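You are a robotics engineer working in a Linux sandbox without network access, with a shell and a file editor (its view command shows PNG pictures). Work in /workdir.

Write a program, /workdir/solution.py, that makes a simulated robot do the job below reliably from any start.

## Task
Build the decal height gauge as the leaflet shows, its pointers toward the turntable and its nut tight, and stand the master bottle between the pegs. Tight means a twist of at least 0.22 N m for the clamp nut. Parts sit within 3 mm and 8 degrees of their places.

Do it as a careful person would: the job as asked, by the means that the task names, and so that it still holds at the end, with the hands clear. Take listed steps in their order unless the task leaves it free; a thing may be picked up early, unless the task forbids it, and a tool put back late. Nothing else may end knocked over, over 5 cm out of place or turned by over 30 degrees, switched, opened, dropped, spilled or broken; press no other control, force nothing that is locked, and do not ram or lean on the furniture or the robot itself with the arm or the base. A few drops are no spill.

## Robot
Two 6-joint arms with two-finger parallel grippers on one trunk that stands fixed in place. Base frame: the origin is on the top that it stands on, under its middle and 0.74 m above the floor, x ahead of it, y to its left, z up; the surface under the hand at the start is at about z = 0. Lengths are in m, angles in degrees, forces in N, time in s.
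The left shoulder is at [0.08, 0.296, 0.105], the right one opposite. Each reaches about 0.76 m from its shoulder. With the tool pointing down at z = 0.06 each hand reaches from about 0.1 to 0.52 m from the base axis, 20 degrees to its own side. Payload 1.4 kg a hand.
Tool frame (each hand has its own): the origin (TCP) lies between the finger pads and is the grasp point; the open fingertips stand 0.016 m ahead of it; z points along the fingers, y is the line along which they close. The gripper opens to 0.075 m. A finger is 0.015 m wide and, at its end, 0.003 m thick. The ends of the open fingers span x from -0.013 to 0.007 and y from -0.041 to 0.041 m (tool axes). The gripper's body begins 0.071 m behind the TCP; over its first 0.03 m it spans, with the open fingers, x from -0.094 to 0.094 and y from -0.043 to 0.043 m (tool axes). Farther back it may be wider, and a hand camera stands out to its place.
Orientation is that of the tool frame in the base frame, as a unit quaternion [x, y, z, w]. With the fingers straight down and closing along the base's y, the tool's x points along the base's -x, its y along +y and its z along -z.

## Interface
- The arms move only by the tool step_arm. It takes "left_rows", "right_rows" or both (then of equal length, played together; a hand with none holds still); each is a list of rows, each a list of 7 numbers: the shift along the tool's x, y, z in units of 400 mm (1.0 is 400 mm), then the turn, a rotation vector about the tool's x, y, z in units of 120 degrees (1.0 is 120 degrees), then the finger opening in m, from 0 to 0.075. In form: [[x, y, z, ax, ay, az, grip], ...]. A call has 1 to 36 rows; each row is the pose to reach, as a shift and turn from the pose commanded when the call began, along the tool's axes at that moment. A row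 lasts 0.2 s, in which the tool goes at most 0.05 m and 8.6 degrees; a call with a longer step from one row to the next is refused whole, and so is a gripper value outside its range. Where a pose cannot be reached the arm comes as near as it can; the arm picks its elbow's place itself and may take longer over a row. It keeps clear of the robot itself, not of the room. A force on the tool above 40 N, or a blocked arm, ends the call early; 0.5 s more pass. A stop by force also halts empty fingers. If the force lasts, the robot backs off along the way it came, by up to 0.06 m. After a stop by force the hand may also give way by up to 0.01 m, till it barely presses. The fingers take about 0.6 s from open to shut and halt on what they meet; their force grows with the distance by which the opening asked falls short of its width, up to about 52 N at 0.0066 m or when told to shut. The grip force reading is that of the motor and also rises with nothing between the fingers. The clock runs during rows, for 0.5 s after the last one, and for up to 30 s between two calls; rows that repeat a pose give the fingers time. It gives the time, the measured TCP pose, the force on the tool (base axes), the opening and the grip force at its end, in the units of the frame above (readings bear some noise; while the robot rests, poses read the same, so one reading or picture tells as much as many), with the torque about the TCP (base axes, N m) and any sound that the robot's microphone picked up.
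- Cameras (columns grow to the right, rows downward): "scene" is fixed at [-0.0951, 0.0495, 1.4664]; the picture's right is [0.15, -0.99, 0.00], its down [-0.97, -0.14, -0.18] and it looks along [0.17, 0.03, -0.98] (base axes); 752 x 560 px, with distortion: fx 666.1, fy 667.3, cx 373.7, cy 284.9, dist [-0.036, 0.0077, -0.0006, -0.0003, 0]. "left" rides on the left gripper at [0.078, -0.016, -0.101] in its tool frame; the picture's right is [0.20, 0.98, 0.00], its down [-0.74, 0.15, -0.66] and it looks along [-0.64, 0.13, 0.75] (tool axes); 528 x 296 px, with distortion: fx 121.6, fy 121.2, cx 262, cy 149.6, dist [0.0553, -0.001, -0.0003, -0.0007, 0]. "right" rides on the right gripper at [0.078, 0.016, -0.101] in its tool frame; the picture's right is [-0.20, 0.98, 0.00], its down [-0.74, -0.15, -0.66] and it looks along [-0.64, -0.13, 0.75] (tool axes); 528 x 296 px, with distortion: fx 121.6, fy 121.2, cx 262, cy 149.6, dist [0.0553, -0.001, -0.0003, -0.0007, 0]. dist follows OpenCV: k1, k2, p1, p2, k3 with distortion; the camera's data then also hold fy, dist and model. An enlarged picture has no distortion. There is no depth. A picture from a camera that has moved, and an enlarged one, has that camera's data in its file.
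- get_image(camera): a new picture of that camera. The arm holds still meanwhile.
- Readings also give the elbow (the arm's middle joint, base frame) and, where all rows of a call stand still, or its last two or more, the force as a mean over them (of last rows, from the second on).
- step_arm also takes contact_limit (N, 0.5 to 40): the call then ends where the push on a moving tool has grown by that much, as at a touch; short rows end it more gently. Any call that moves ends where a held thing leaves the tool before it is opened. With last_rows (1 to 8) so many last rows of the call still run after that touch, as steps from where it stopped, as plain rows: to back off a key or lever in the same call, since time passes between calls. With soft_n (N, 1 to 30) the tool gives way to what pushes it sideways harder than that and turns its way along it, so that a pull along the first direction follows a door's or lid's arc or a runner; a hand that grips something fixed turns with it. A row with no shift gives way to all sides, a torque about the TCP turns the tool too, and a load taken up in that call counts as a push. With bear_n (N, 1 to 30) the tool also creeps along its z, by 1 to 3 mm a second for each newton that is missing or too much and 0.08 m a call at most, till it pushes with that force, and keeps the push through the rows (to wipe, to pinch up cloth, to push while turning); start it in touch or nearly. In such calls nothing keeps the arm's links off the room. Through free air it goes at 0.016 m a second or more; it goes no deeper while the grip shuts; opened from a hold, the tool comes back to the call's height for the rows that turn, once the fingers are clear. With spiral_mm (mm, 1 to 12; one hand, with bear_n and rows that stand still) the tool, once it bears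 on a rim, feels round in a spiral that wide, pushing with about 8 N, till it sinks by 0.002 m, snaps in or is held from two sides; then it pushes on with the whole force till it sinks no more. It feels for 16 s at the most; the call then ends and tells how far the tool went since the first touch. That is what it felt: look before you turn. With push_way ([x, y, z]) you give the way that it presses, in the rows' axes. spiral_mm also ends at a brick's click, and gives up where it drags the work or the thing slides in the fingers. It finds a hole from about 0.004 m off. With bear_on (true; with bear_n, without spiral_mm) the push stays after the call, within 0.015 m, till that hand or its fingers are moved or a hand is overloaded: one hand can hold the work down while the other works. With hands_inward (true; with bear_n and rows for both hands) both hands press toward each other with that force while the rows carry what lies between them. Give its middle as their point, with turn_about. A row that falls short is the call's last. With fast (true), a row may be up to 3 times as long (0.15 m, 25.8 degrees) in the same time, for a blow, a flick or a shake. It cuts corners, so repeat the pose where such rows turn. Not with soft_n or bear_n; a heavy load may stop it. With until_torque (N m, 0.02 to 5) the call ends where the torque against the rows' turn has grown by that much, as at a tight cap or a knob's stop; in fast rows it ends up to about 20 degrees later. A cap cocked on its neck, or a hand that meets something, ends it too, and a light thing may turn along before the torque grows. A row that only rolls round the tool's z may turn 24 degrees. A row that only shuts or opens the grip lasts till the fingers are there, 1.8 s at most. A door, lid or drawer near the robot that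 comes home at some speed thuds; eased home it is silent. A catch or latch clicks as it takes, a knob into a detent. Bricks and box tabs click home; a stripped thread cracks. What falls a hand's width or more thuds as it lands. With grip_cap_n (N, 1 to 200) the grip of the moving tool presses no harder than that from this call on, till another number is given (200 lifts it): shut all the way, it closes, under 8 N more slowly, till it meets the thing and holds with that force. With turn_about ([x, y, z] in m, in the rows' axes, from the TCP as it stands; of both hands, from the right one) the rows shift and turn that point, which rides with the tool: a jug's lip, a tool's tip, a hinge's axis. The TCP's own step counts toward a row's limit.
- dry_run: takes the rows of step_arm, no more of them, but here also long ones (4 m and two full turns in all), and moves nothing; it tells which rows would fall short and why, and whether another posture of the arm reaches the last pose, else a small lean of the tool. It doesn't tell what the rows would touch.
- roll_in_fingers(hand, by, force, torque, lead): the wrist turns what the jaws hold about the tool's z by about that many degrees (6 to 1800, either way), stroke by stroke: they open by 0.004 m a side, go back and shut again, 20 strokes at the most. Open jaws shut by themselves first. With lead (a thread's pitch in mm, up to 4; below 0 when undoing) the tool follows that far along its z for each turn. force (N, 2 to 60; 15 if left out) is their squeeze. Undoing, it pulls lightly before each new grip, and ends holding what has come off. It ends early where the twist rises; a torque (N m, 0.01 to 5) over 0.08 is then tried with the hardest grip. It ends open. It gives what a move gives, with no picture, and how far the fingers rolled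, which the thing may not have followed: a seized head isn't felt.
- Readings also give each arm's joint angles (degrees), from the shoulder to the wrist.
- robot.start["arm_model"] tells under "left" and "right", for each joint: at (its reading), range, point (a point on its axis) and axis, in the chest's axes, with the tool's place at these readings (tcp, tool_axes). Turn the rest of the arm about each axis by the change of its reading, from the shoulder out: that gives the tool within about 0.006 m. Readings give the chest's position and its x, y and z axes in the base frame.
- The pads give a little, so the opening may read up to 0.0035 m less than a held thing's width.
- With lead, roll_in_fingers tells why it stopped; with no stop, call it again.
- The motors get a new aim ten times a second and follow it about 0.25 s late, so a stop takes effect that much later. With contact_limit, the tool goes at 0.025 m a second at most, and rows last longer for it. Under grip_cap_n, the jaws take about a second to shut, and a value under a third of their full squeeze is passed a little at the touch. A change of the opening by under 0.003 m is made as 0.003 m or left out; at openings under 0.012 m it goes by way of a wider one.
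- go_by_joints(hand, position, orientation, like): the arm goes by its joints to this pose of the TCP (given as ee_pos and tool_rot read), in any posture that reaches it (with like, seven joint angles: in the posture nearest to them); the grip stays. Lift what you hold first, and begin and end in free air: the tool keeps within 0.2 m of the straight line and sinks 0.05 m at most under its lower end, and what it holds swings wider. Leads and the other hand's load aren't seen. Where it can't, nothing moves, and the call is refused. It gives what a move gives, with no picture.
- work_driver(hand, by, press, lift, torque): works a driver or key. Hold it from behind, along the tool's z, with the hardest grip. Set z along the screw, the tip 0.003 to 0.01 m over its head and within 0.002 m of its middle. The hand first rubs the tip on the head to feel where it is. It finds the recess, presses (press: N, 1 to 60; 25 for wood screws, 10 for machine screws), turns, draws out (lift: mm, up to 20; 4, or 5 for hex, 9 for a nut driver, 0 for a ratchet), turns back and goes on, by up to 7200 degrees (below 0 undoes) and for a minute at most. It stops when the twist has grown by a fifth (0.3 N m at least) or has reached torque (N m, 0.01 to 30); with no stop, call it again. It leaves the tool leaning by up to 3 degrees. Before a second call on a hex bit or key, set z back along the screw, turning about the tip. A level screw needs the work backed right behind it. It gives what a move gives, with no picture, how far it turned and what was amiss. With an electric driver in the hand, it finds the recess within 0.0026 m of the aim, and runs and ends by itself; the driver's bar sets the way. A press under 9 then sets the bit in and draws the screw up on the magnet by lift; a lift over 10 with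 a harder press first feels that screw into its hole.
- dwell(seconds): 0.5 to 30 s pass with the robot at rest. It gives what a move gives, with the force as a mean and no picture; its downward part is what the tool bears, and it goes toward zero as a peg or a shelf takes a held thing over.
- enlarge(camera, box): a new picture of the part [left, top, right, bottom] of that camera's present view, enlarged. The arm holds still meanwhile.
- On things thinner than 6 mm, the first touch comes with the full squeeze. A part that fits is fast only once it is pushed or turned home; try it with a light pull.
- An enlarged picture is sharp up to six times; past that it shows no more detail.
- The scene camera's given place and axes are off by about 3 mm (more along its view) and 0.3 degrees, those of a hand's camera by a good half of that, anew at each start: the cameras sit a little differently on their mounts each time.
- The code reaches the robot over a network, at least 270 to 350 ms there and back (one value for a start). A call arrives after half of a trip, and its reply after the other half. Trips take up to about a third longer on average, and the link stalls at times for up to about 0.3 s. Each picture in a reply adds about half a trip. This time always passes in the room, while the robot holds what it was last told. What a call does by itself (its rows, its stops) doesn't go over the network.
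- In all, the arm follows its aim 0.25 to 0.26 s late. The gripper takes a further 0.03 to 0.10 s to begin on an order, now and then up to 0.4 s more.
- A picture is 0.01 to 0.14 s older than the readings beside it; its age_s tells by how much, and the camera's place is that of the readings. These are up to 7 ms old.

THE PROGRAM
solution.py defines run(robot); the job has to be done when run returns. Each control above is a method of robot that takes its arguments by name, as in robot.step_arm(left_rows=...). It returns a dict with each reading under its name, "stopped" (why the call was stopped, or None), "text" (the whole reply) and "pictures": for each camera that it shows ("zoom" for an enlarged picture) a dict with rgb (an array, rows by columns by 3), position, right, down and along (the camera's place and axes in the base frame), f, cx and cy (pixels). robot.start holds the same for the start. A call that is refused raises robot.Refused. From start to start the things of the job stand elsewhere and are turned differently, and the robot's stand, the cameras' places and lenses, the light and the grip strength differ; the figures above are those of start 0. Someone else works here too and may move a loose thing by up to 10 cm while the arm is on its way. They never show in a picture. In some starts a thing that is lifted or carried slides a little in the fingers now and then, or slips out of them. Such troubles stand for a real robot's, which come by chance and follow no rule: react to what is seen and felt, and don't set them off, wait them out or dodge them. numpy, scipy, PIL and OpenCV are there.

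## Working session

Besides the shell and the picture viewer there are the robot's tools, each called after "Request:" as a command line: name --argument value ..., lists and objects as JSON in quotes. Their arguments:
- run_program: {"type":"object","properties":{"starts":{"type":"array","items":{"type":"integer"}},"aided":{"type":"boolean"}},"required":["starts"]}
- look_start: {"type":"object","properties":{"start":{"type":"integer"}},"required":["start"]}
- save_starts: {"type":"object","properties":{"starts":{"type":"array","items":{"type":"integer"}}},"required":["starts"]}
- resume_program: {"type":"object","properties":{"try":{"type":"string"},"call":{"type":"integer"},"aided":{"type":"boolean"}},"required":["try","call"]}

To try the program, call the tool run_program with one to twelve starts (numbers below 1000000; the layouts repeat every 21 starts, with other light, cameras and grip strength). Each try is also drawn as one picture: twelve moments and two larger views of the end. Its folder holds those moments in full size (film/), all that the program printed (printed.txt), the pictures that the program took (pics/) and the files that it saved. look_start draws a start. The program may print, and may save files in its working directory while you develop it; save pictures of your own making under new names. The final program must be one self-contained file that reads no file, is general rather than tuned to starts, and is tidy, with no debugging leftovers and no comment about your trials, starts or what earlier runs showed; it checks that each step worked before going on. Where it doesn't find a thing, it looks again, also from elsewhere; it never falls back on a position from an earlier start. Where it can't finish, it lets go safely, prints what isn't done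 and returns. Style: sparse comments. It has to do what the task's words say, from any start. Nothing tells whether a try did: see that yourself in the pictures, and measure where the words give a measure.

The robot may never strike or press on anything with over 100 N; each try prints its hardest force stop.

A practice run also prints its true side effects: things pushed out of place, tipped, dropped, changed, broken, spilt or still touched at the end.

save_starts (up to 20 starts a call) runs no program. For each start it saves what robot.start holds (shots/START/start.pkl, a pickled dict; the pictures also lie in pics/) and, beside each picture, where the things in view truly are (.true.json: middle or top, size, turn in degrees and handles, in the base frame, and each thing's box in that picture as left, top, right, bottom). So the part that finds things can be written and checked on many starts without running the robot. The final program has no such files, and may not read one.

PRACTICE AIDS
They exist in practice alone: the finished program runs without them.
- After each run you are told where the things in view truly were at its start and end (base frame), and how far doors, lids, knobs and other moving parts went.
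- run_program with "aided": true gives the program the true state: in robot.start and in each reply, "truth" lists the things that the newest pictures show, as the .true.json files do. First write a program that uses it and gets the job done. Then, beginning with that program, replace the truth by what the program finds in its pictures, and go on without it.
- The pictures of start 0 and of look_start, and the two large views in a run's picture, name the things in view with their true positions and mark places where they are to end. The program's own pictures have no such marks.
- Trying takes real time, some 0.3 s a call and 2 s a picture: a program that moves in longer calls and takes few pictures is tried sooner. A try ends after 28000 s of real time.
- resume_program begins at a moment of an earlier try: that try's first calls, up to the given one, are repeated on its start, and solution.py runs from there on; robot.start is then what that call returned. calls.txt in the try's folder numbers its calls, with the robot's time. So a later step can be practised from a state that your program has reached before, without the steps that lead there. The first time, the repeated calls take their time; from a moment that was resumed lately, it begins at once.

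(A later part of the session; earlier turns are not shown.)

View /tmp/a.png

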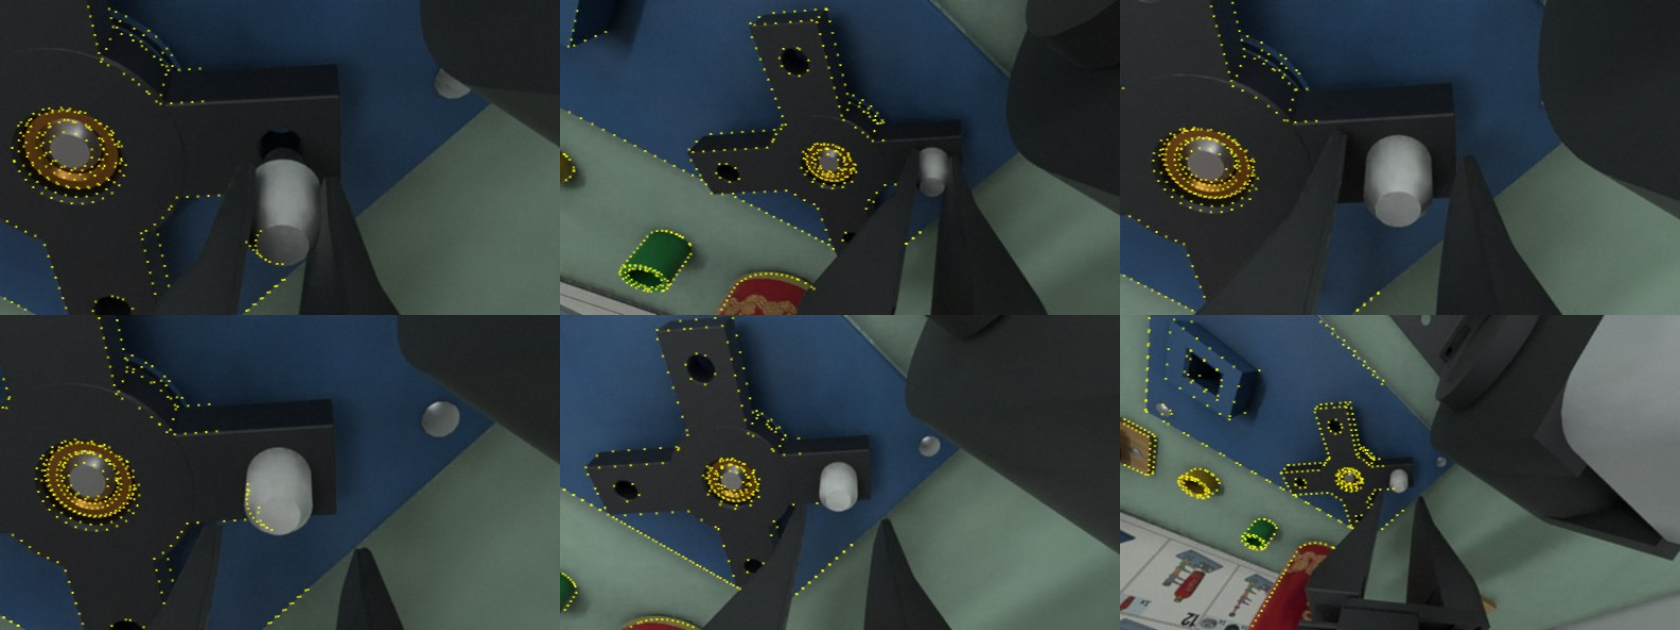

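```bash
cd /workdir; for r in 123 1049 1028 2004 2006; do echo "#### $r"; grep -n -B7 -E '\*\* |!!' runs/038_start$r/log.txt | grep -v -E "nut h|DONE" | cut -c1-200 | head -60; done | cut -d- -f2- | head -190
```

```text
#### 123
 196  373.5     see scene z2.5 plate 0.82/0.4  0.1s
 196  373.5   planned in 0.4s
 196  373.5  pick peg 1 left grip 0 tilt 24 slant 0 cost 2.4 short 0 
 199  395.5   travel left [-122.8    1.6   36.3   77.4    0.8   -6.7] 1.4s
 200  395.5     see left z2.0 plate 0.57/0.1; peg 1 0.70/1.0 e=[-2.9  1.2  0.2]t0; peg 2 0.42/0.9 fing [0.81, 0.87] 0.2s
 201  395.5     see left z5.8 peg 1 0.73/1.0 e=[-2.9  1.   0.3]t0 fing [0.88, 0.85] 0.0s
 202  401.0    glide err [-0.8 -0.9  0.5] 0.3 pay 0.0 droop [ 0.1  0.2  0.1 -0.  -0.  -0. ] F [-0.4, -0.2, -0.2]
129: 203  402.4   !! step_arm None ["left hand out of reach, approached as far as the arm can: row 3 (row 3: the arm would meet the robot's body; short by 0.005 m and 1.0 degrees)"]
 203  402.4    glide err [-0.6  0.4 13.6] 0.5 pay 0.0 droop [ 0.1  0.2  0.1 -0.  -0.  -0. ] F [0.8, -0.1, 1.4]
131: 203  402.4 **  the hand met something over the peg 1
-
 341  757.9    glide err [-1.1 -1.1  0.4] 0.4 pay 0.2 droop [ 0.1 -0.   0.2  0.  -0.   0. ] F [-0.7, -0.2, -2.4]
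 342  757.9     see right z6.0 column 0.78/0.1 e=[-5.3 -3.4 -0.1]y-0.4t0; yellow spacer 0.90/0.9 e=[-5.4 -3.2  0.9]t0  0.1s
 343  762.6    glide err [ 0.2 -0.4  0.2] 0.1 pay 0.2 droop [ 0.1 -0.   0.2  0.  -0.   0. ] F [-1.4, 0.4, -0.6]
 344  762.6     see right z5.9 column 0.78/0.2 e=[-5.3 -3.5 -0.1]y-0.2t0; yellow spacer 0.89/0.9 e=[-5.7 -2.7  1.2]t0  0.1s
 345  766.7   sink to 176.0: from [ -0.7  -0.3 186.2] [-0.1 -0.  -0.2] got [ -0.2   0.9 176.7] [ 0.   0.1 -0. ] True F [0.6, -0.6, 1.4]
 346  770.8   sink to 149.0: from [ -0.2   0.9 176.7] [ 0.   0.1 -0. ] got [  0.   -0.4 148.6] [ 0.1  0.1 -0.1] True F [1.4, 0.4, 0.8]
 347  775.5   sink to 103.4: from [  0.   -0.4 148.6] [ 0.1  0.1 -0.1] got [ -0.7  -0.5 104.7] [0.1 0.  0.2] True F [1.3, 1.2, 0.5]
277: 348  777.0   !! step_arm None ['heard: thud']
-
 735 1845.0     see right z5.6 nut 0.84/1.0 fing [0.93, 0.86] 0.1s
 738 1854.8     see right z5.6 nut 0.83/1.0 fing [0.93, 0.86] 0.1s
 741 1864.5     see right z5.6 washer 0.41/0.6; nut 0.82/1.0 fing [0.94, 0.87] 0.1s
 744 1874.5     see right z5.6 nut 0.81/1.0 fing [0.93, 0.86] 0.1s
656: 745 1880.2   !! step_arm stopped in row 13 (right hand): the torque grew by the amount asked; the commanded pose is now the measured one []
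662: 753 1892.6 **  nut tightened; the motors read 0.62 N m
-
 768 1929.2    glide err [-0.1 -0.9  1. ] 0.4 pay 3.7 droop [ 0.   0.1  0.3 -0.  -0.2  0.1] F [-0.3, -0.5, -6.4]
 769 1929.2     see right z1.3 plate 0.89/0.0; cross 0.72/0.1 e=[-5.9 -1.7 -0.3]y-0.4t0; bottle 0.76/0.9  0.5s
 770 1929.2     see right z2.0 plate 0.92/0.0; cross 0.89/0.1 e=[-5.9 -1.7 -0.3]y-0.4t0; bottle 0.72/0.8  0.6s
 771 1934.9   sink to 10.0: from [-0.   0.2 21. ] [ 0.1 -0.3 -0.2] got [ 0.2 -0.7 10.1] [-0.2  0.   0.1] True F [0.3, 0.5, -5.2]
 772 1938.4   sink to -1.0: from [ 0.2 -0.7 10.1] [-0.2  0.   0.1] got [-1.9 -1.5  1. ] [ 0.1 -0.2  0.2] True F [0.1, 0.2, -6.1]
 774 1939.8     see right z2.0 plate 0.84/0.0; bottle 0.73/0.8 fing [0.96, 0.82] 0.5s
 776 1943.4     see right z2.3 plate 0.86/0.0; bottle 0.75/0.8 fing [0.99] 0.5s
#### 1049
 244  310.2    glide err [-0.6 -0.4 -3.6] 0.3 pay 0.0 droop [ 0.   0.4 -0.1  0.2 -0.1 -0. ] F [-3.0, -0.6, -0.2]
 245  310.2     see left z4.8 bearing 0.71/1.0 e=[ 5.8 -3.6  0.2]t0 fing [0.81, 0.95] 0.0s
 246  314.4    glide err [-0.4 -1.4  0.2] 0.2 pay 0.0 droop [ 0.   0.4 -0.1  0.2 -0.1 -0. ] F [-5.3, 1.1, -1.4]
 247  318.5    glide err [-0.7 -1.4 -1.2] 0.1 pay 0.0 droop [ 0.   0.3  0.1  0.1 -0.  -0.1] F [-6.1, -0.4, -0.9]
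 248  322.6    glide err [-0.3  0.9 -1.9] 0.2 pay 0.0 droop [ 0.   0.3  0.2 -0.   0.  -0. ] F [-4.6, 0.7, -1.2]
 249  324.1   held gap 42.6 off [-1.8 -0.  -0.8] [-0.  -0.2  0. ]
 250  328.6    glide err [-1.9  0.9 -3.3] 0.8 pay 0.3 droop [ 0.   0.4  0.1  0.1  0.1 -0. ] F [1.0, -0.9, -1.1]
104: 251  331.2   !! step_arm stopped in row 8 (left hand): the held thing left the tool; the commanded pose is now the measured one ['heard: thud']
105: 251  331.2 **  the left arm was stopped on its way
-
 346  435.2   travel left [-83.4  -4.2  13.3  48.8 -13.1  58.7] 0.1s
 347  439.9   travel right [ 44.5  27.6 -31.4  71.6 -29.3  81.4] 0.0s
 356  439.9     see scene z2.6 plate 0.69/0.5  0.1s
 365  439.9     see left z2.7   0.3s
 365  439.9     found bearing [  21.5 -316.3   22. ] up -0.0 score 0.54
 374  439.9     see right z2.7   0.4s
 374  439.9   planned in 0.8s
131: 374  439.9 **  no hand can take the bearing to its seat
-
 670 1097.5     see left z2.9 column 0.66/0.6 e=[ 6.2 -3.7 -0. ]y-0.4t0  0.0s
 671 1105.4    glide err [-0.8 -0.2 -2.1] 0.2 pay 0.0 droop [-0.   0.   0.3 -0.1 -0.1  0. ] F [-2.9, -0.9, -2.3]
 672 1105.4     see left z3.2 column 0.81/0.4 e=[-2.5 -5.2  0.7]y4.6t0 fing [0.86, 0.84] 0.1s
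 673 1109.9    glide err [-2.   1.3 -1.1] 0.4 pay 0.0 droop [-0.   0.   0.3 -0.1 -0.1  0. ] F [0.3, 0.4, -0.8]
 674 1114.1    glide err [-1.   1.2  0.9] 0.3 pay 0.0 droop [ 0.   0.   0.3 -0.1 -0.1 -0. ] F [-0.7, -0.6, -0.6]
 675 1115.6   held gap 11.5 off [-0.1 -0.   1.2] [ 0.  0. -0.]
 676 1121.9    glide err [-2.4  0.1 -6.6] 1.6 pay 1.9 droop [ 0.1  0.1  0.3  0.  -0.1 -0. ] F [-3.7, -1.3, -6.0]
378: 676 1121.9 **  the column did not come up
-
 719 1223.5    glide err [-1.  -0.3  0.6] 0.3 pay 0.1 droop [ 0.   0.   0.4  0.  -0.1 -0. ] F [-2.1, 1.1, -2.0]
 720 1223.5     see left z5.8 column 0.81/0.1 e=[ 3.2 -4.4  0. ]y0.1t0; yellow spacer 0.90/0.9 e=[ 3.5 -4.9  0.4]t1  0.1s
 721 1228.3    glide err [0.9 0.6 2.6] 0.2 pay 0.1 droop [ 0.   0.1  0.2  0.1 -0.1  0. ] F [0.8, -1.4, 1.3]
 722 1228.3     see left z5.8 column 0.71/0.2 e=[ 3.2 -4.5  0. ]y0.1t0; yellow spacer 0.89/0.9 e=[ 3.2 -4.3  0.8]t0  0.1s
 723 1232.4   sink to 176.0: from [  0.2  -0.  188.8] [-0.3 -0.1  0. ] got [ -0.5  -0.2 176.6] [-0.  -0.2 -0.3] True F [-0.4, -0.6, 0.7]
 724 1236.5   sink to 149.0: from [ -0.5  -0.2 176.6] [-0.  -0.2 -0.3] got [  0.3  -0.3 148.3] [-0.1 -0.1 -0.1] True F [-2.0, 0.4, -3.1]
 725 1241.3   sink to 97.7: from [  0.3  -0.3 148.3] [-0.1 -0.1 -0.1] got [-0.  -0.8 98.3] [-0.1  0.  -0.2] True F [0.8, 0.3, -0.6]
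430: 726 1242.8   !! step_arm None ['heard: thud']
-
1007 2057.8     see left z5.4 nut 0.81/1.0 fing [0.81, 0.95] 0.1s
1010 2070.1     see left z5.4 nut 0.80/1.0 fing [0.79, 0.95] 0.1s
1013 2083.1     see left z5.5 nut 0.80/1.0 fing [0.81, 0.94] 0.1s
1016 2097.0     see left z5.4 nut 0.85/0.8 fing [0.79, 0.94] 0.1s
709:1017 2102.8   !! step_arm stopped in row 11 (left hand): the torque grew by the amount asked; the commanded pose is now the measured one []
714:1024 2113.8 **  nut tightened; the motors read 0.61 N m
-
1044 2166.9    glide err [-0.8  0.2  1.2] 0.1 pay 4.5 droop [ 0.1  0.3 -0.1  0.2 -0.1 -0. ] F [0.0, 0.9, -5.0]
1045 2166.9     see left z1.3 bottle 0.75/0.8  0.3s
1046 2166.9     see left z1.6 bottle 0.73/0.8  0.3s
1047 2172.1   sink to 10.0: from [-0.7  0.1 21.3] [ 0.  -0.  -0.1] got [-0.3  0.5 11.4] [ 0.1  0.1 -0.1] True F [0.3, 0.8, -4.6]
1048 2175.7   sink to -1.0: from [-0.3  0.5 11.4] [ 0.1  0.1 -0.1] got [ 0.4 -1.1  1.2] [-0.1 -0.3 -0.1] True F [0.2, 0.5, -4.5]
1050 2177.3     see left z1.4 bottle 0.79/0.6 fing [0.77, 0.84] 0.3s
1052 2180.7     see left z1.7 bottle 0.81/0.7 fing [0.87, 0.85] 0.4s
#### 1028
 260  420.8    glide err [ 3.5 -1.3  5.9] 0.7 pay 0.0 droop [ 0.   0.3 -0.   0.1 -0.1 -0. ] F [3.8, 1.1, 1.0]
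 261  425.5    glide err [ 0.3 -0.8 -1.8] 0.2 pay 0.0 droop [-0.   0.3  0.   0.1 -0.   0. ] F [2.4, 1.0, 0.9]
 262  425.5     see left z6.0 peg 2 0.75/1.0 e=[-0.5  3.4 -0. ]t0 fing [0.91, 0.85] 0.0s
 263  429.6    glide err [ 0.4 -1.4 -2. ] 0.3 pay 0.0 droop [-0.   0.3  0.   0.1 -0.   0. ] F [-0.6, 0.3, -0.7]
 264  433.6    glide err [-0.3 -0.9 -2.9] 0.4 pay 0.0 droop [-0.   0.4 -0.   0.1 -0.   0. ] F [0.7, -1.1, -0.5]
 265  437.7    glide err [-0.9 -0.7 -5.4] 0.5 pay 0.0 droop [-0.1  0.5  0.1  0.1  0.  -0. ] F [0.6, 0.1, -0.9]
 266  441.8    glide err [ 0.5 -0.3  4.5] 0.4 pay 0.0 droop [-0.1  0.4  0.1  0.1 -0.  -0. ] F [-6.3, -1.8, -0.8]
172: 266  441.8 **  the hand met something beside the peg 2
-
 274  454.1    glide err [-0.5  2.1  0.7] 0.3 pay 0.0 droop [ 0.   0.4  0.1  0.1 -0.1 -0. ] F [1.5, -0.4, 0.1]
 275  458.7    glide err [-0.2  1.4  0.2] 0.2 pay 0.0 droop [ 0.   0.3  0.1  0.  -0.1 -0.1] F [-0.8, 0.2, -0.4]
 276  458.7     see left z6.0 peg 2 0.72/1.0 e=[-0.6  3.3  0.1]t0 fing [0.91, 0.86] 0.0s
 277  462.8    glide err [-1.9  1.1 -2.2] 0.3 pay 0.0 droop [ 0.   0.3  0.1  0.  -0.1 -0.1] F [-6.2, -0.5, -2.1]
 278  466.9    glide err [1.7 1.  4.5] 0.5 pay 0.0 droop [ 0.1  0.3 -0.   0.  -0.1 -0.1] F [4.4, 2.0, 1.0]
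 279  470.9    glide err [-1.7  0.7 -4.3] 0.5 pay 0.0 droop [ 0.1  0.4  0.1 -0.  -0.1 -0.1] F [-2.9, -0.3, -0.5]
 280  475.0    glide err [ 1.4 -0.8  5.2] 0.6 pay 0.0 droop [ 0.1  0.2  0.1 -0.1 -0.1 -0.1] F [-0.5, -0.4, 0.1]
188: 280  475.0 **  the hand met something beside the peg 2
-
 458  920.3    glide err [-0.7 -0.2  0.2] 0.3 pay 0.1 droop [ 0.   0.1  0.3 -0.1 -0.  -0. ] F [-1.1, 0.2, -0.1]
 459  920.3     see left z6.0 column 0.79/0.1 e=[-1.7  2.8 -0.2]y0.6t0; yellow spacer 0.89/0.9 e=[-2.1  3.  -0. ]t1  0.1s
 460  925.0    glide err [ 0.4 -0.4  1.5] 0.3 pay 0.1 droop [ 0.1  0.1  0.2 -0.1 -0.1  0. ] F [0.6, -0.1, 1.1]
 461  925.0     see left z5.9 column 0.70/0.2 e=[-1.7  2.8 -0.2]y0.6t0; yellow spacer 0.90/0.9 e=[-2.   2.5  0.7]t1  0.1s
 462  929.1   sink to 176.0: from [ -0.1  -0.3 187.9] [-0.3 -0.  -0.1] got [  0.1   0.5 175.7] [-0.2 -0.  -0.1] True F [-1.9, -0.1, -1.2]
 463  933.2   sink to 149.0: from [  0.1   0.5 175.7] [-0.2 -0.  -0.1] got [ -0.1   0.1 148.6] [-0.1 -0.1 -0.2] True F [0.4, -0.7, -0.6]
 464  938.1   sink to 97.7: from [ -0.1   0.1 148.6] [-0.1 -0.1 -0.2] got [-0.4 -0.6 98.4] [0.2 0.1 0. ] True F [0.8, 0.1, 0.6]
377: 465  939.5   !! step_arm None ['heard: thud']
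-
 739 1714.3     see left z5.6 nut 0.77/1.0 fing [0.79, 0.95] 0.1s
 742 1725.7     see left z5.6 nut 0.83/1.0 fing [0.8, 0.94] 0.1s
 745 1737.3     see left z5.6 nut 0.84/1.0 fing [0.8, 0.94] 0.1s
 748 1749.7     see left z5.6 nut 0.83/1.0 fing [0.79, 0.93] 0.1s
652: 749 1755.1   !! step_arm stopped in row 9 (left hand): the torque grew by the amount asked; the commanded pose is now the measured one []
658: 757 1767.0 **  nut tightened; the motors read 0.58 N m
-
 776 1813.7    glide err [-1.4  0.5  1.6] 0.3 pay 4.5 droop [ 0.1  0.1  0.2  0.1 -0.1 -0. ] F [-0.7, -0.1, -5.9]
 777 1813.7     see left z1.3 bottle 0.76/0.6  0.3s
 778 1813.7     see left z1.3 bottle 0.75/0.6  0.3s
 779 1818.8   sink to 10.0: from [ 0.1  0.3 22. ] [-0.1 -0.3 -0.1] got [-0.4  0.4 10.3] [0.2 0.1 0.1] True F [0.7, 0.4, -4.6]
 780 1822.3   sink to -1.0: from [-0.4  0.4 10.3] [0.2 0.1 0.1] got [-0.  -0.6  0.3] [ 0.1  0.1 -0. ] True F [-0.1, 0.8, -4.3]
 782 1823.7     see left z1.3 bottle 0.83/0.4 fing [0.84, 0.83] 0.3s
 784 1827.0     see left z1.3 bottle 0.81/0.5 fing [0.82, 0.82] 0.2s
#### 2004
 347  613.4   travel left [-31.9 -11.5  -5.9  76.1   0.6  -3.7] 0.1s
 348  613.4     see left z1.6 plate 0.87/0.2; column 0.80/0.7 e=[-0.6  1.9  0.2]y0.4t0; yellow spacer 0.73/0.9 e=[-0.3  2.   0.1]t0  0.4s
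 349  618.9    glide err [0.2 0.  1.1] 0.1 pay 0.2 droop [ 0.1  0.1  0.1  0.1 -0.1  0.1] F [-0.4, 0.4, -1.1]
 350  618.9     see left z5.8 column 0.77/0.2 e=[-0.5  1.8  0.3]y0.2t0; yellow spacer 0.91/0.9 e=[0.4 1.3 0.6]t1  0.1s
 351  623.2   sink to 176.0: from [ -0.2   0.6 187.3] [-0.4 -0.1  0.3] got [  0.7   0.5 176.7] [0.1 0.  0.1] True F [-0.7, 0.1, 0.6]
 352  627.3   sink to 149.0: from [  0.7   0.5 176.7] [0.1 0.  0.1] got [  0.3  -0.1 149.7] [-0.1 -0.   0.1] True F [-0.7, 0.6, -1.4]
 353  632.0   sink to 103.4: from [  0.3  -0.1 149.7] [-0.1 -0.   0.1] got [  0.7   0.4 103.1] [ 0.  -0.1  0.1] True F [-0.4, 0.1, -0.7]
274: 354  633.4   !! step_arm None ['heard: thud']
-
 531 1110.2     see left z4.9 washer 0.88/1.0 fing [0.85, 0.91] 0.0s
 532 1115.8    glide err [-1.1 -7.3  6.1] 2.0 pay 0.0 droop [ 0.1  0.   0.2  0.1 -0.2  0.2] F [1.5, -1.4, 2.5]
 533 1115.8     see left z5.8 washer 0.90/1.0 fing [0.84, 0.95] 0.0s
 534 1120.0    glide err [-0.6 -9.8  7.4] 2.7 pay 0.0 droop [ 0.1  0.   0.2  0.1 -0.2  0.2] F [-1.1, 0.6, 4.6]
 535 1124.1    glide err [ -1.  -10.    7.6] 2.7 pay 0.0 droop [ 0.1  0.   0.2  0.1 -0.2  0.2] F [1.2, -1.3, 2.4]
 536 1128.2    glide err [-1.3 -9.8  7.9] 2.7 pay 0.0 droop [ 0.1  0.   0.2  0.1 -0.2  0.2] F [1.3, -2.2, 3.8]
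 537 1132.2    glide err [ -1.1 -10.1   7.9] 2.8 pay 0.0 droop [ 0.1  0.   0.2  0.1 -0.2  0.2] F [0.1, -0.4, 3.1]
466: 537 1132.2 **  the hand met something beside the washer
-
 544 1149.2    glide err [-0.   0.2  1.9] 0.4 pay 0.0 droop [ 0.  -0.1  0.1  0.3 -0.1  0.1] F [-0.3, 1.1, 0.1]
 545 1153.7    glide err [-3.1 -5.2  2.3] 1.6 pay 0.0 droop [-0.  -0.2  0.   0.  -0.1 -0. ] F [-0.7, 0.3, 0.3]
 546 1153.7     see left z6.0 washer 0.87/1.0 fing [0.94, 0.94] 0.0s
 547 1157.8    glide err [-3.4 -5.7  2.7] 1.8 pay 0.0 droop [-0.  -0.2  0.   0.  -0.1 -0. ] F [-1.6, -1.1, 0.7]
 548 1161.9    glide err [-3.5 -6.   2.5] 1.7 pay 0.0 droop [-0.1 -0.3 -0.1 -0.2 -0.1 -0.2] F [-1.3, -1.2, 0.6]
 549 1165.9    glide err [-3.6 -6.   2.4] 1.6 pay 0.0 droop [-0.1 -0.3 -0.2 -0.5 -0.1 -0.3] F [-1.6, -1.6, 1.2]
 550 1170.0    glide err [-3.7 -5.6  1.9] 1.7 pay 0.0 droop [-0.1 -0.3 -0.2 -0.5 -0.1 -0.3] F [-0.8, -1.9, 1.2]
481: 550 1170.0 **  the hand met something beside the washer
-
 662 1506.6     see left z5.5 nut 0.81/1.0 fing [0.77, 0.91] 0.1s
 665 1517.7     see left z5.5 nut 0.84/1.0 fing [0.78, 0.92] 0.1s
 668 1528.6     see left z5.4 nut 0.86/1.0 fing [0.79, 0.93] 0.1s
 671 1540.6     see left z5.5 nut 0.82/1.0 fing [0.79, 0.91] 0.1s
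583: 672 1546.3   !! step_arm stopped in row 12 (left hand): the torque grew by the amount asked; the commanded pose is now the measured one []
588: 679 1557.0 **  nut tightened; the motors read 0.54 N m
-
 706 1617.0    glide err [-0.5 -0.4 -1.1] 0.2 pay 3.7 droop [ 0.   0.2  0.2  0.2 -0.2 -0. ] F [0.0, 0.4, -5.9]
 707 1617.0     see left z1.3 plate 0.86/0.1; bottle 0.91/0.8  0.3s
 708 1617.0     see left z2.0 plate 0.87/0.1; cross 0.86/0.0 e=[-0.8  1.9 -0.1]y0.2t0; bottle 0.87/0.8  0.4s
 709 1622.3   sink to 10.0: from [-0.3  0.5 18.8] [ 0.1 -0.   0. ] got [-2.  -0.3  9.1] [0.1 0.2 0. ] True F [-0.4, -0.3, -6.1]
 710 1625.8   sink to -1.0: from [-2.  -0.3  9.1] [0.1 0.2 0. ] got [-1.9 -0.4  0.9] [-0.1 -0.  -0.1] True F [-0.2, -0.2, -3.7]
 712 1627.3     see left z2.0 plate 0.78/0.0; bottle 0.79/0.8 fing [0.87, 0.95] 0.4s
 714 1630.8     see left z2.2 plate 0.86/0.1; orange pointer 0.29/0.6; bottle 0.80/0.8 fing [0.96, 0.95] 0.4s
#### 2006
 157  248.5   sink to 16.0: from [-0.3 -1.  25.7] [-0.2  0.   0.2] got [-1.2  1.6 18.4] [ 0.5  0.3 -0.1] True F [-1.3, 0.2, -0.6]
 162  270.7   sink to -1.0: from [-1.2  1.6 18.4] [ 0.5  0.3 -0.1] got [-3.2  3.1  7. ] [1.  0.9 0.1] False F [-2.8, -2.0, 3.9]
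 164  274.8     see right z1.5 plate 0.59/0.5; bush 0.73/0.8 e=[5.1 0.7 1.1]t7  0.3s
 165  279.8    glide err [ 0.1  0.4 -0.2] 0.1 pay 0.2 droop [0.  0.1 0.1 0.2 0.1 0. ] F [-0.1, -0.4, -1.1]
 166  279.8     see right z5.8 plate 0.84/0.1; bush 0.88/0.8 e=[5.1 0.9 0.5]t6  0.1s
 167  283.9   sink to 16.0: from [-0.1 -0.2 25.4] [-0.1  0.   0. ] got [-1.6  1.9 18.3] [ 0.4  0.4 -0.2] True F [-0.5, -0.9, -0.5]
 172  306.1   sink to -1.0: from [-1.6  1.9 18.3] [ 0.4  0.4 -0.2] got [-3.2  3.1  6.8] [1.  0.9 0. ] False F [-0.3, 0.0, 3.7]
83: 173  310.2 **  the bush does not go home
-
 397  835.0   travel right [ 14.  -20.3   3.7  73.7   0.3   0.2] 0.1s
 398  835.0     see right z1.6 plate 0.91/0.2; column 0.69/0.5 e=[ 1.8 -0.2  0. ]y0.5t0; yellow spacer 0.73/0.9 e=[2.4 0.2 0.4]t0  0.4s
 399  840.4    glide err [-0.6 -0.3 -0.8] 0.3 pay 0.2 droop [ 0.1  0.1  0.1  0.1 -0.   0.1] F [-0.6, 0.4, -0.9]
 400  840.4     see right z5.9 column 0.76/0.1 e=[ 1.8 -0.2  0. ]y0.5t0; yellow spacer 0.75/0.9 e=[ 2.5  0.9 -0. ]t0  0.1s
 401  844.5   sink to 176.0: from [ -0.1   0.8 184.9] [ 0.6 -0.  -0.1] got [  0.4  -0.1 175.8] [0.2 0.  0.1] True F [0.5, 0.7, -0.2]
 402  848.6   sink to 149.0: from [  0.4  -0.1 175.8] [0.2 0.  0.1] got [ -0.3  -0.1 148.9] [ 0.1 -0.  -0.1] True F [0.5, 0.2, -0.8]
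 403  853.4   sink to 97.8: from [ -0.3  -0.1 148.9] [ 0.1 -0.  -0.1] got [-0.4 -0.4 98.2] [-0.1  0.   0.1] True F [-1.2, 0.7, -0.2]
319: 404  854.7   !! step_arm None ['heard: thud']
-
```

```bash
cd /workdir; cat src/f_arm.py; awk '$1>=526 && $1<=558' runs/038_start2004/log.txt | cut -c1-190; awk '$1>=664 && $1<=700' runs/038_start1049/log.txt | cut -c1-190
```

```text
from e_sight import *
# ---
OPEN = 0.075
PAD = np.array([-0.002, 0, 0.008])  # Where the pads hold a part, in the tool's frame.
# The robot keeps clear of itself by rough shapes: balls under a forearm and about a hand, and boxes for a hand.
KEEL = np.array([(80, 0, 20, 55), (160, 0, 40, 52)]) * MM
FIST = np.array([(-40, 0, -60, 75), (0, 0, -20, 55)]) * MM
MITTEN = np.array([box(-8, -1, -43, 43, -100, 4), box(-85, 1, -56, 56, -74, -55), box(63, 90, -27, -10, -113, -107)]) * MM
MOUNTS = np.array([(77, side * 300 + y, 44, 31) for side in (1, -1) for y in range(-87, 88, 29)]) * MM
FEET = np.array([box(-10, 95, y - 88, y + 88, 0, 57) for y in (300, -300)] + [drum(54, 0, 46), drum(44, 0, 104)]) * ([MM] * 6 + [1])


def between(A, B, shares):
    turn = rotvec(B[:3, :3] @ A[:3, :3].T)
    return np.array([pose(rot(turn * s) @ A[:3, :3], A[:3, 3] + (B[:3, 3] - A[:3, 3]) * s) for s in shares])


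def effort(path):
    """For each step of a joint path, the share of a row that it takes."""
    T = links(path)[:, 5]
    turn = np.arccos(np.clip(((T[1:, :3, :3] * T[:-1, :3, :3]).sum((1, 2)) - 1) / 2, -1, 1))
    return np.max([norm(np.diff(T[:, :3, 3], axis=0)) / 0.04, turn / (7 * DEG),
                   np.abs(np.diff(path, axis=0)).max(1) / (8 * DEG)], 0)


def paced(path, pace=1.0):
    """Rows along a joint path that start and stop gently."""
    done = np.concatenate([[0], np.cumsum(effort(path) + 1e-9)]) / pace
    count = math.ceil(done[-1] + 1.8)
    speed = np.minimum(np.minimum(np.arange(1, count + 1), np.arange(count, 0, -1)) / 2.8, 1)
    return np.stack([np.interp(np.cumsum(speed) / speed.sum() * done[-1], done, joint) for joint in path.T], 1)


class Arm(ArmModel):
    """Moves an arm. Its joints stick, so fine moves shake their aims by about as much as they lag."""
    SHAKE = np.array([1, 1, -1, 1, -1, 1])
    STIFFNESS = np.array([80, 80, 65, 10, 10, 10])

    def __init__(self, belief, hand, robot):
        super().__init__(belief, hand, robot.start)
        self.robot, self.other, self.reply = robot, None, robot.start
        self.aim, self.droop, self.sure = self.q.copy(), np.array([0, 0.2, 0.2, 0, 0, 0]) * DEG, False
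        self.grip, self.load, self.span = OPEN, None, 0.0
        self.parked, self.exit, self.shunned = False, None, []

    @property
    def angles(self):
        return self.q + self.offsets(self.q, self.lean)

    def slack(self, q):
        """How far the joints lag behind their aims; they stick the harder the more they carry."""
        return ([0.3, 0.35, 0.3, 0.7, 0.7, 0.75] + np.abs(self.loads(q)) * [0, 0.12, 0.13, 0.15, 0.15, 0]) * DEG

    def give(self, q):
        """How far the joints yield to each newton that the fingers carry."""
        frames = links(q)
        return -jacobian(frames, apply(frames[5], PAD))[2] / self.STIFFNESS

    @property
    def resting(self):
        """The readings at which the present aim would leave the arm if nothing held it back."""
        return self.aim + self.droop + self.payload * self.give(self.q)

    @property
    def goal(self):
        return self.resting + self.offsets(self.resting, 0)

    @property
    def aimed_pose(self):
        return self.root.pose @ links(self.goal)[5]

    @property
    def holds(self):
        """Whether the jaws stand at the width that they should have met."""
        leeway = max(2.5 * MM, self.span / 8)
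        return -min(leeway + 2 * MM, self.span / 2) < self.gap - self.span < leeway

    def hull(self, frames):
        """Balls that the other arm keeps clear of, from the mount to the hand: centres and radii."""
        big = self.radii > 0.015
        centres = np.concatenate([self.balls(frames)[..., big, :], apply(frames[..., 2, :, :], KEEL[:, :3]),
                                  apply(frames[..., 5, :, :], FIST[:, :3])], -2)
        return centres, np.concatenate([self.radii[big], KEEL[:, 3], FIST[:, 3]])

    def solve(self, T):
        return solve_joints(inv(self.root.pose) @ T)

    def leeway(self, angles):
        """How far the nearest joint is from its end; below zero where out of reach."""
        q = angles - self.belief.x[self.zeros]
        return np.nan_to_num(np.minimum(q - self.low, self.high - q).min(-1), nan=-1)

    def aims_for(self, path):
        return path - self.droop - [self.offsets(q, 0) + self.payload * self.give(q) for q in path - self.belief.x[self.zeros]]

    def hear(self, reply):
        for arm in self, self.other:
            arm.take_reading(reply)
            arm.reply, arm.lean = reply, np.clip((arm.resting - arm.q) / arm.slack(arm.q), -1, 1)

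    def play(self, aims, grip=None, **options):
        """Runs through joint aims, a row each; False if the robot cut that short."""
        if norm(np.clip(self.aim, self.low, self.high) - self.aim) > DEG:
            self.take_aim()
        aims, self.parked = np.clip(aims, self.low, self.high), False
        self.grip = self.grip if grip is None else float(np.clip(grip, 0, OPEN))
        steps = np.ceil(effort(np.vstack([self.aim, aims])) / 1.2 + 1e-6).astype(int)
        aims = np.vstack([np.linspace(b, a, n, endpoint=False)[::-1] for a, b, n in zip([self.aim, *aims], aims, steps)])
        for part in np.array_split(aims, math.ceil(len(aims) / 36)):
            rows = [[*(T[:3, 3] / 0.4).tolist(), *(rotvec(T[:3, :3]) / (120 * DEG)).tolist(), self.grip]
                    for T in inv(links(self.aim)[5]) @ links(part)[:, 5]]
            self.aim = part[-1]
            self.hear(self.robot.step_arm(**{self.hand + '_rows': rows}, **options))
            if self.reply['stopped'] or 'out of reach' in self.reply['text']:
                for arm in self, self.other:
                    arm.aim, arm.sure = arm.q.copy(), False
                return False
        return True

    def take_aim(self):
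        """In free air: tells the robot the aim outright, as rows only add to the aim that it has."""
        q, s = np.clip(self.aim, self.low + DEG, self.high - DEG), self.side
        T = self.origin @ links(q)[5]
        like = np.array([-s * q[0], q[1], 0, q[2] + 90 * DEG, q[3], s * q[4] + 90 * DEG, -s * q[5]]) / DEG
        try:
            reply = self.robot.go_by_joints(hand=self.hand, position=T[:3, 3].tolist(), like=like.tolist(),
                                            orientation=Rotation.from_matrix(T[:3, :3]).as_quat().tolist())
        except self.robot.Refused:
            return
        self.aim, self.sure = q, True
        self.hear(reply)

    def leading(self, path):
        """Aims for the steps of a path, each joint's as far ahead as that joint lags."""
        steps = np.diff(path, axis=0)
        ways = np.clip(steps / (norm(steps)[:, None] + 1e-9) / 0.06, -1, 1)
        return self.aims_for(path[1:]) + 0.8 * ways * [self.slack(q) for q in path[1:]]

    def follow(self, legs, grip=None, pace=1.0, **options):
        path = np.vstack([legs[0][0], *(paced(leg, pace) for leg in legs)])
        aims = self.leading(path)
        return self.play(np.vstack([aims, aims[-1], self.aims_for(path[-1:])]), grip, **options)

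    def line(self, T, count):
        """Joint angles along the straight way of the tool from its aim to a pose."""
        path = self.solve(between(self.aimed_pose, T, np.arange(count + 1) / count))
        if self.leeway(path[1:]).min() < -1.5 * DEG:
            raise Trouble(f'the {self.hand} hand cannot reach that far')
        return path

    def slide(self, path, start=1.2, calm=8):
        """Follows a path a row a step with shaking aims, then lets the shaking die away."""
        aims = self.aims_for(path)
        size = np.concatenate([np.full(len(aims), start), np.linspace(1.5, 0.55, calm)])
        signs = np.where(np.arange(len(size))[::-1] // 2 % 2, -1, 1)
        aims = np.vstack([aims, np.repeat(aims[-1:], calm + 1, 0)])
        return self.play(aims + np.append(size * signs, 0)[:, None] * self.slack(self.q) * self.SHAKE)

    def glide(self, T, speed=0.035, free=True):
        """Takes the tool straight to a pose; in free air it learns how far the joints rest off their aims."""
        here = self.aimed_pose
        rows = max(norm(T[:3, 3] - here[:3, 3]) / (0.2 * speed), norm(rotvec(T[:3, :3] @ here[:3, :3].T)) / (4 * DEG))
        done = self.slide(self.line(T, math.ceil(rows + 0.01))[1:], calm=14 if free else 10)
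        if done and free:
            if self.load:
                give, doubt = self.give(self.q), 0.05 + 0.3 * self.load.kind.weight
                self.payload += give @ (self.q - self.resting) / (give @ give + (0.2 * DEG / doubt) ** 2)
            if (np.abs(self.q - self.resting) < 1.3 * self.slack(self.q)).all():
                self.droop += 0.3 * (self.q - self.resting)
        return done

    def sweep(self, path, grip=None, **options):
        """Sets the grip, then follows a path a row a step."""
        return self.play(np.vstack([self.aim, self.leading(path)]), grip, **options)

    def set_grip(self, width, **options):
        return self.play([self.aim] * 2, width, **options)
 526 1096.8     see scene z2.8 plate 0.67/0.3  0.0s
 527 1096.8     see scene z2.8 plate 0.83/0.3  0.1s
 527 1096.8   planned in 0.2s
 528 1103.9   travel right [  0.4 -14.2  22.5  50.4  -2.   -0.1] 0.0s
 528 1103.9  pick washer left grip 0 tilt 28 slant 0 cost 1.2 short 0 
 529 1110.2   travel left [-84.1 -38.1  58.1  53.1 -26.1  60.8] 0.0s
 530 1110.2     see left z1.8 washer 0.78/1.0 fing [0.76, 0.74] 0.1s
 531 1110.2     see left z4.9 washer 0.88/1.0 fing [0.85, 0.91] 0.0s
 532 1115.8    glide err [-1.1 -7.3  6.1] 2.0 pay 0.0 droop [ 0.1  0.   0.2  0.1 -0.2  0.2] F [1.5, -1.4, 2.5]
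 533 1115.8     see left z5.8 washer 0.90/1.0 fing [0.84, 0.95] 0.0s
 534 1120.0    glide err [-0.6 -9.8  7.4] 2.7 pay 0.0 droop [ 0.1  0.   0.2  0.1 -0.2  0.2] F [-1.1, 0.6, 4.6]
 535 1124.1    glide err [ -1.  -10.    7.6] 2.7 pay 0.0 droop [ 0.1  0.   0.2  0.1 -0.2  0.2] F [1.2, -1.3, 2.4]
 536 1128.2    glide err [-1.3 -9.8  7.9] 2.7 pay 0.0 droop [ 0.1  0.   0.2  0.1 -0.2  0.2] F [1.3, -2.2, 3.8]
 537 1132.2    glide err [ -1.1 -10.1   7.9] 2.8 pay 0.0 droop [ 0.1  0.   0.2  0.1 -0.2  0.2] F [0.1, -0.4, 3.1]
 537 1132.2 **  the hand met something beside the washer
 539 1134.3     see scene z2.8 plate 0.68/0.3  0.0s
 540 1134.3     see scene z2.8 plate 0.89/0.4  0.1s
 540 1134.3   planned in 0.3s
 540 1134.3  pick washer left grip 0 tilt 28 slant 0 cost 1.4 short 0 
 541 1143.7   travel left [-116.3  -29.9   54.    59.5   26.4  -87.6] 0.1s
 542 1143.7     see left z1.8 plate 0.91/0.3; washer 0.61/1.0 fing [0.87, 0.83] 0.2s
 543 1143.7     see left z4.9 washer 0.80/1.0 fing [0.95, 0.94] 0.0s
 544 1149.2    glide err [-0.   0.2  1.9] 0.4 pay 0.0 droop [ 0.  -0.1  0.1  0.3 -0.1  0.1] F [-0.3, 1.1, 0.1]
 545 1153.7    glide err [-3.1 -5.2  2.3] 1.6 pay 0.0 droop [-0.  -0.2  0.   0.  -0.1 -0. ] F [-0.7, 0.3, 0.3]
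 546 1153.7     see left z6.0 washer 0.87/1.0 fing [0.94, 0.94] 0.0s
 547 1157.8    glide err [-3.4 -5.7  2.7] 1.8 pay 0.0 droop [-0.  -0.2  0.   0.  -0.1 -0. ] F [-1.6, -1.1, 0.7]
 548 1161.9    glide err [-3.5 -6.   2.5] 1.7 pay 0.0 droop [-0.1 -0.3 -0.1 -0.2 -0.1 -0.2] F [-1.3, -1.2, 0.6]
 549 1165.9    glide err [-3.6 -6.   2.4] 1.6 pay 0.0 droop [-0.1 -0.3 -0.2 -0.5 -0.1 -0.3] F [-1.6, -1.6, 1.2]
 550 1170.0    glide err [-3.7 -5.6  1.9] 1.7 pay 0.0 droop [-0.1 -0.3 -0.2 -0.5 -0.1 -0.3] F [-0.8, -1.9, 1.2]
 550 1170.0 **  the hand met something beside the washer
 552 1172.0     see scene z2.8 plate 0.68/0.3  0.0s
 553 1172.0     see scene z2.8 plate 0.87/0.4  0.1s
 553 1172.0   planned in 0.2s
 553 1172.0  pick washer left grip 0 tilt 28 slant 0 cost 2.4 short 0 
 554 1176.4   travel left [-115.7  -23.6   51.1   65.1   26.3 -103.4] 0.0s
 555 1176.4     see left z1.7 plate 0.89/0.5; washer 0.66/1.0 fing [0.81, 0.81] 0.2s
 556 1176.4     see left z4.8 washer 0.77/1.0 fing [0.93, 0.93] 0.0s
 557 1181.9    glide err [ 2.5  6.  -0.8] 1.5 pay 0.0 droop [-0.1 -0.3 -0.2 -0.5 -0.1 -0.3] F [-0.2, 0.1, -0.9]
 558 1186.3    glide err [2.1 5.1 3.7] 1.4 pay 0.0 droop [-0.1 -0.3 -0.2 -0.5 -0.1 -0.3] F [1.2, 0.6, 3.6]
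 664 1089.5     see left z4.3 peg 4 0.55/0.6 e=[ 4.6 -4.8 -0.1]t0 fing [0.9] 0.1s
 665 1089.5     see left z1.5 plate 0.64/0.0; cross 0.70/0.6 e=[ 4.6 -5.1 -0.1]y-0.0t0 fing [0.94, 0.89] 0.4s
 665 1089.5 == column
 666 1089.5     see scene z2.6 plate 0.73/0.2  0.1s
 667 1089.5     see scene z2.5   0.0s
 667 1089.5   planned in 0.2s
 667 1089.5  pick column left grip 1 tilt 35 slant 0 cost 1.3 short 0 
 668 1097.5   travel left [ 20.5  18.3 -28.5  66.8  -9.7  16. ] 0.1s
 669 1097.5     see left z1.8 column 0.60/0.8 e=[ 6.2 -3.7 -0. ]y-0.3t0 fing [0.83, 0.96] 0.2s
 670 1097.5     see left z2.9 column 0.66/0.6 e=[ 6.2 -3.7 -0. ]y-0.4t0  0.0s
 671 1105.4    glide err [-0.8 -0.2 -2.1] 0.2 pay 0.0 droop [-0.   0.   0.3 -0.1 -0.1  0. ] F [-2.9, -0.9, -2.3]
 672 1105.4     see left z3.2 column 0.81/0.4 e=[-2.5 -5.2  0.7]y4.6t0 fing [0.86, 0.84] 0.1s
 673 1109.9    glide err [-2.   1.3 -1.1] 0.4 pay 0.0 droop [-0.   0.   0.3 -0.1 -0.1  0. ] F [0.3, 0.4, -0.8]
 674 1114.1    glide err [-1.   1.2  0.9] 0.3 pay 0.0 droop [ 0.   0.   0.3 -0.1 -0.1 -0. ] F [-0.7, -0.6, -0.6]
 675 1115.6   held gap 11.5 off [-0.1 -0.   1.2] [ 0.  0. -0.]
 676 1121.9    glide err [-2.4  0.1 -6.6] 1.6 pay 1.9 droop [ 0.1  0.1  0.3  0.  -0.1 -0. ] F [-3.7, -1.3, -6.0]
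 676 1121.9 **  the column did not come up
 679 1125.4     see scene z2.4 plate 0.73/0.5  0.1s
 679 1125.4     found column [462.8 430.2  -0. ] up 1.0 score 0.56
 680 1125.4     see scene z2.6 plate 0.69/0.3  0.1s
 681 1125.4     see scene z2.5   0.0s
 681 1125.4   planned in 0.1s
 681 1125.4  pick column left grip 0 tilt 28 slant 0 cost 1.9 short 0 
 682 1131.7   travel left [ 19.7  22.3 -36.7  76.6  -5.2  10.9] 0.0s
 683 1131.7     see left z1.9 column 0.58/1.0 e=[ 4.3 -3.7 -0. ]y0.0t0 fing [0.84, 0.93] 0.2s
 684 1131.7     see left z3.1 column 0.62/0.5 e=[ 4.3 -3.7  0. ]y-0.1t0 fing [0.85, 0.97] 0.0s
 685 1137.1    glide err [-0.3  0.6 -1. ] 0.1 pay 0.0 droop [ 0.1  0.   0.5 -0.1 -0.1 -0. ] F [-1.2, 0.5, -1.4]
 686 1142.9    glide err [-0.2 -0.6  0.1] 0.2 pay 0.0 droop [ 0.1 -0.   0.5 -0.1 -0.1  0. ] F [0.9, 0.3, 0.1]
 687 1142.9     see left z3.2 column 0.56/0.5 e=[ 4.3 -3.7  0. ]y-0.1t0 fing [0.88, 0.86] 0.1s
 688 1147.0    glide err [-0.7  0.4  0.7] 0.1 pay 0.0 droop [ 0.1 -0.   0.5 -0.1 -0.1  0. ] F [-0.2, 0.3, -0.1]
 689 1148.5   held gap 11.5 off [-0.2  0.   0.9] [ 0. -0.  0.]
 690 1154.2    glide err [-0.7 -1.3 -2.1] 0.7 pay 1.6 droop [ 0.1  0.   0.4  0.  -0.1  0. ] F [-1.6, -1.1, -4.5]
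 691 1157.7   travel left [-33.    0.1 -13.2  75.9  -5.8   9.3] 0.0s
 692 1157.7     see left z1.8 plate 0.88/0.5; column 0.72/0.9 e=[ 0.7 -4.5  1.4]y-0.7t1  0.6s
 693 1157.7     see left z3.6 plate 0.83/0.4; column 0.73/0.5 e=[ 0.6 -4.4  1.5]y-0.6t1  0.1s
 694 1164.9    glide err [-1.3  0.8 -1.8] 0.6 pay 1.9 droop [ 0.1  0.   0.4  0.1 -0.1  0. ] F [-0.1, 0.1, -3.8]
 695 1164.9     see left z1.3 plate 0.81/0.6; column 0.71/0.9 e=[ 1.5 -4.   1.3]y-0.4t1  0.4s
 696 1164.9     see left z3.6 plate 0.81/0.4; column 0.75/0.5 e=[ 1.3 -3.9  1.3]y-0.4t1  0.1s
 697 1170.8    glide err [-0.1 -0.3  1. ] 0.0 pay 2.0 droop [ 0.1  0.1  0.3  0.2 -0.1  0. ] F [0.1, 0.0, -3.1]
 698 1170.8     see left z1.3 plate 0.85/0.5; column 0.73/0.9 e=[ 2.2 -4.8  1.2]y-0.4t0  0.4s
 699 1170.8     see left z3.5 plate 0.80/0.4; column 0.76/0.5 e=[ 2.1 -4.7  1.1]y-0.3t0  0.1s
 700 1175.8   sink to 13.0: from [ 0.1 -0.4 24.1] [-0.  -0.   0.1] got [-0.4 -0.2 12.2] [-0.   0.1 -0. ] True F [-1.0, -0.5, -3.2]
```

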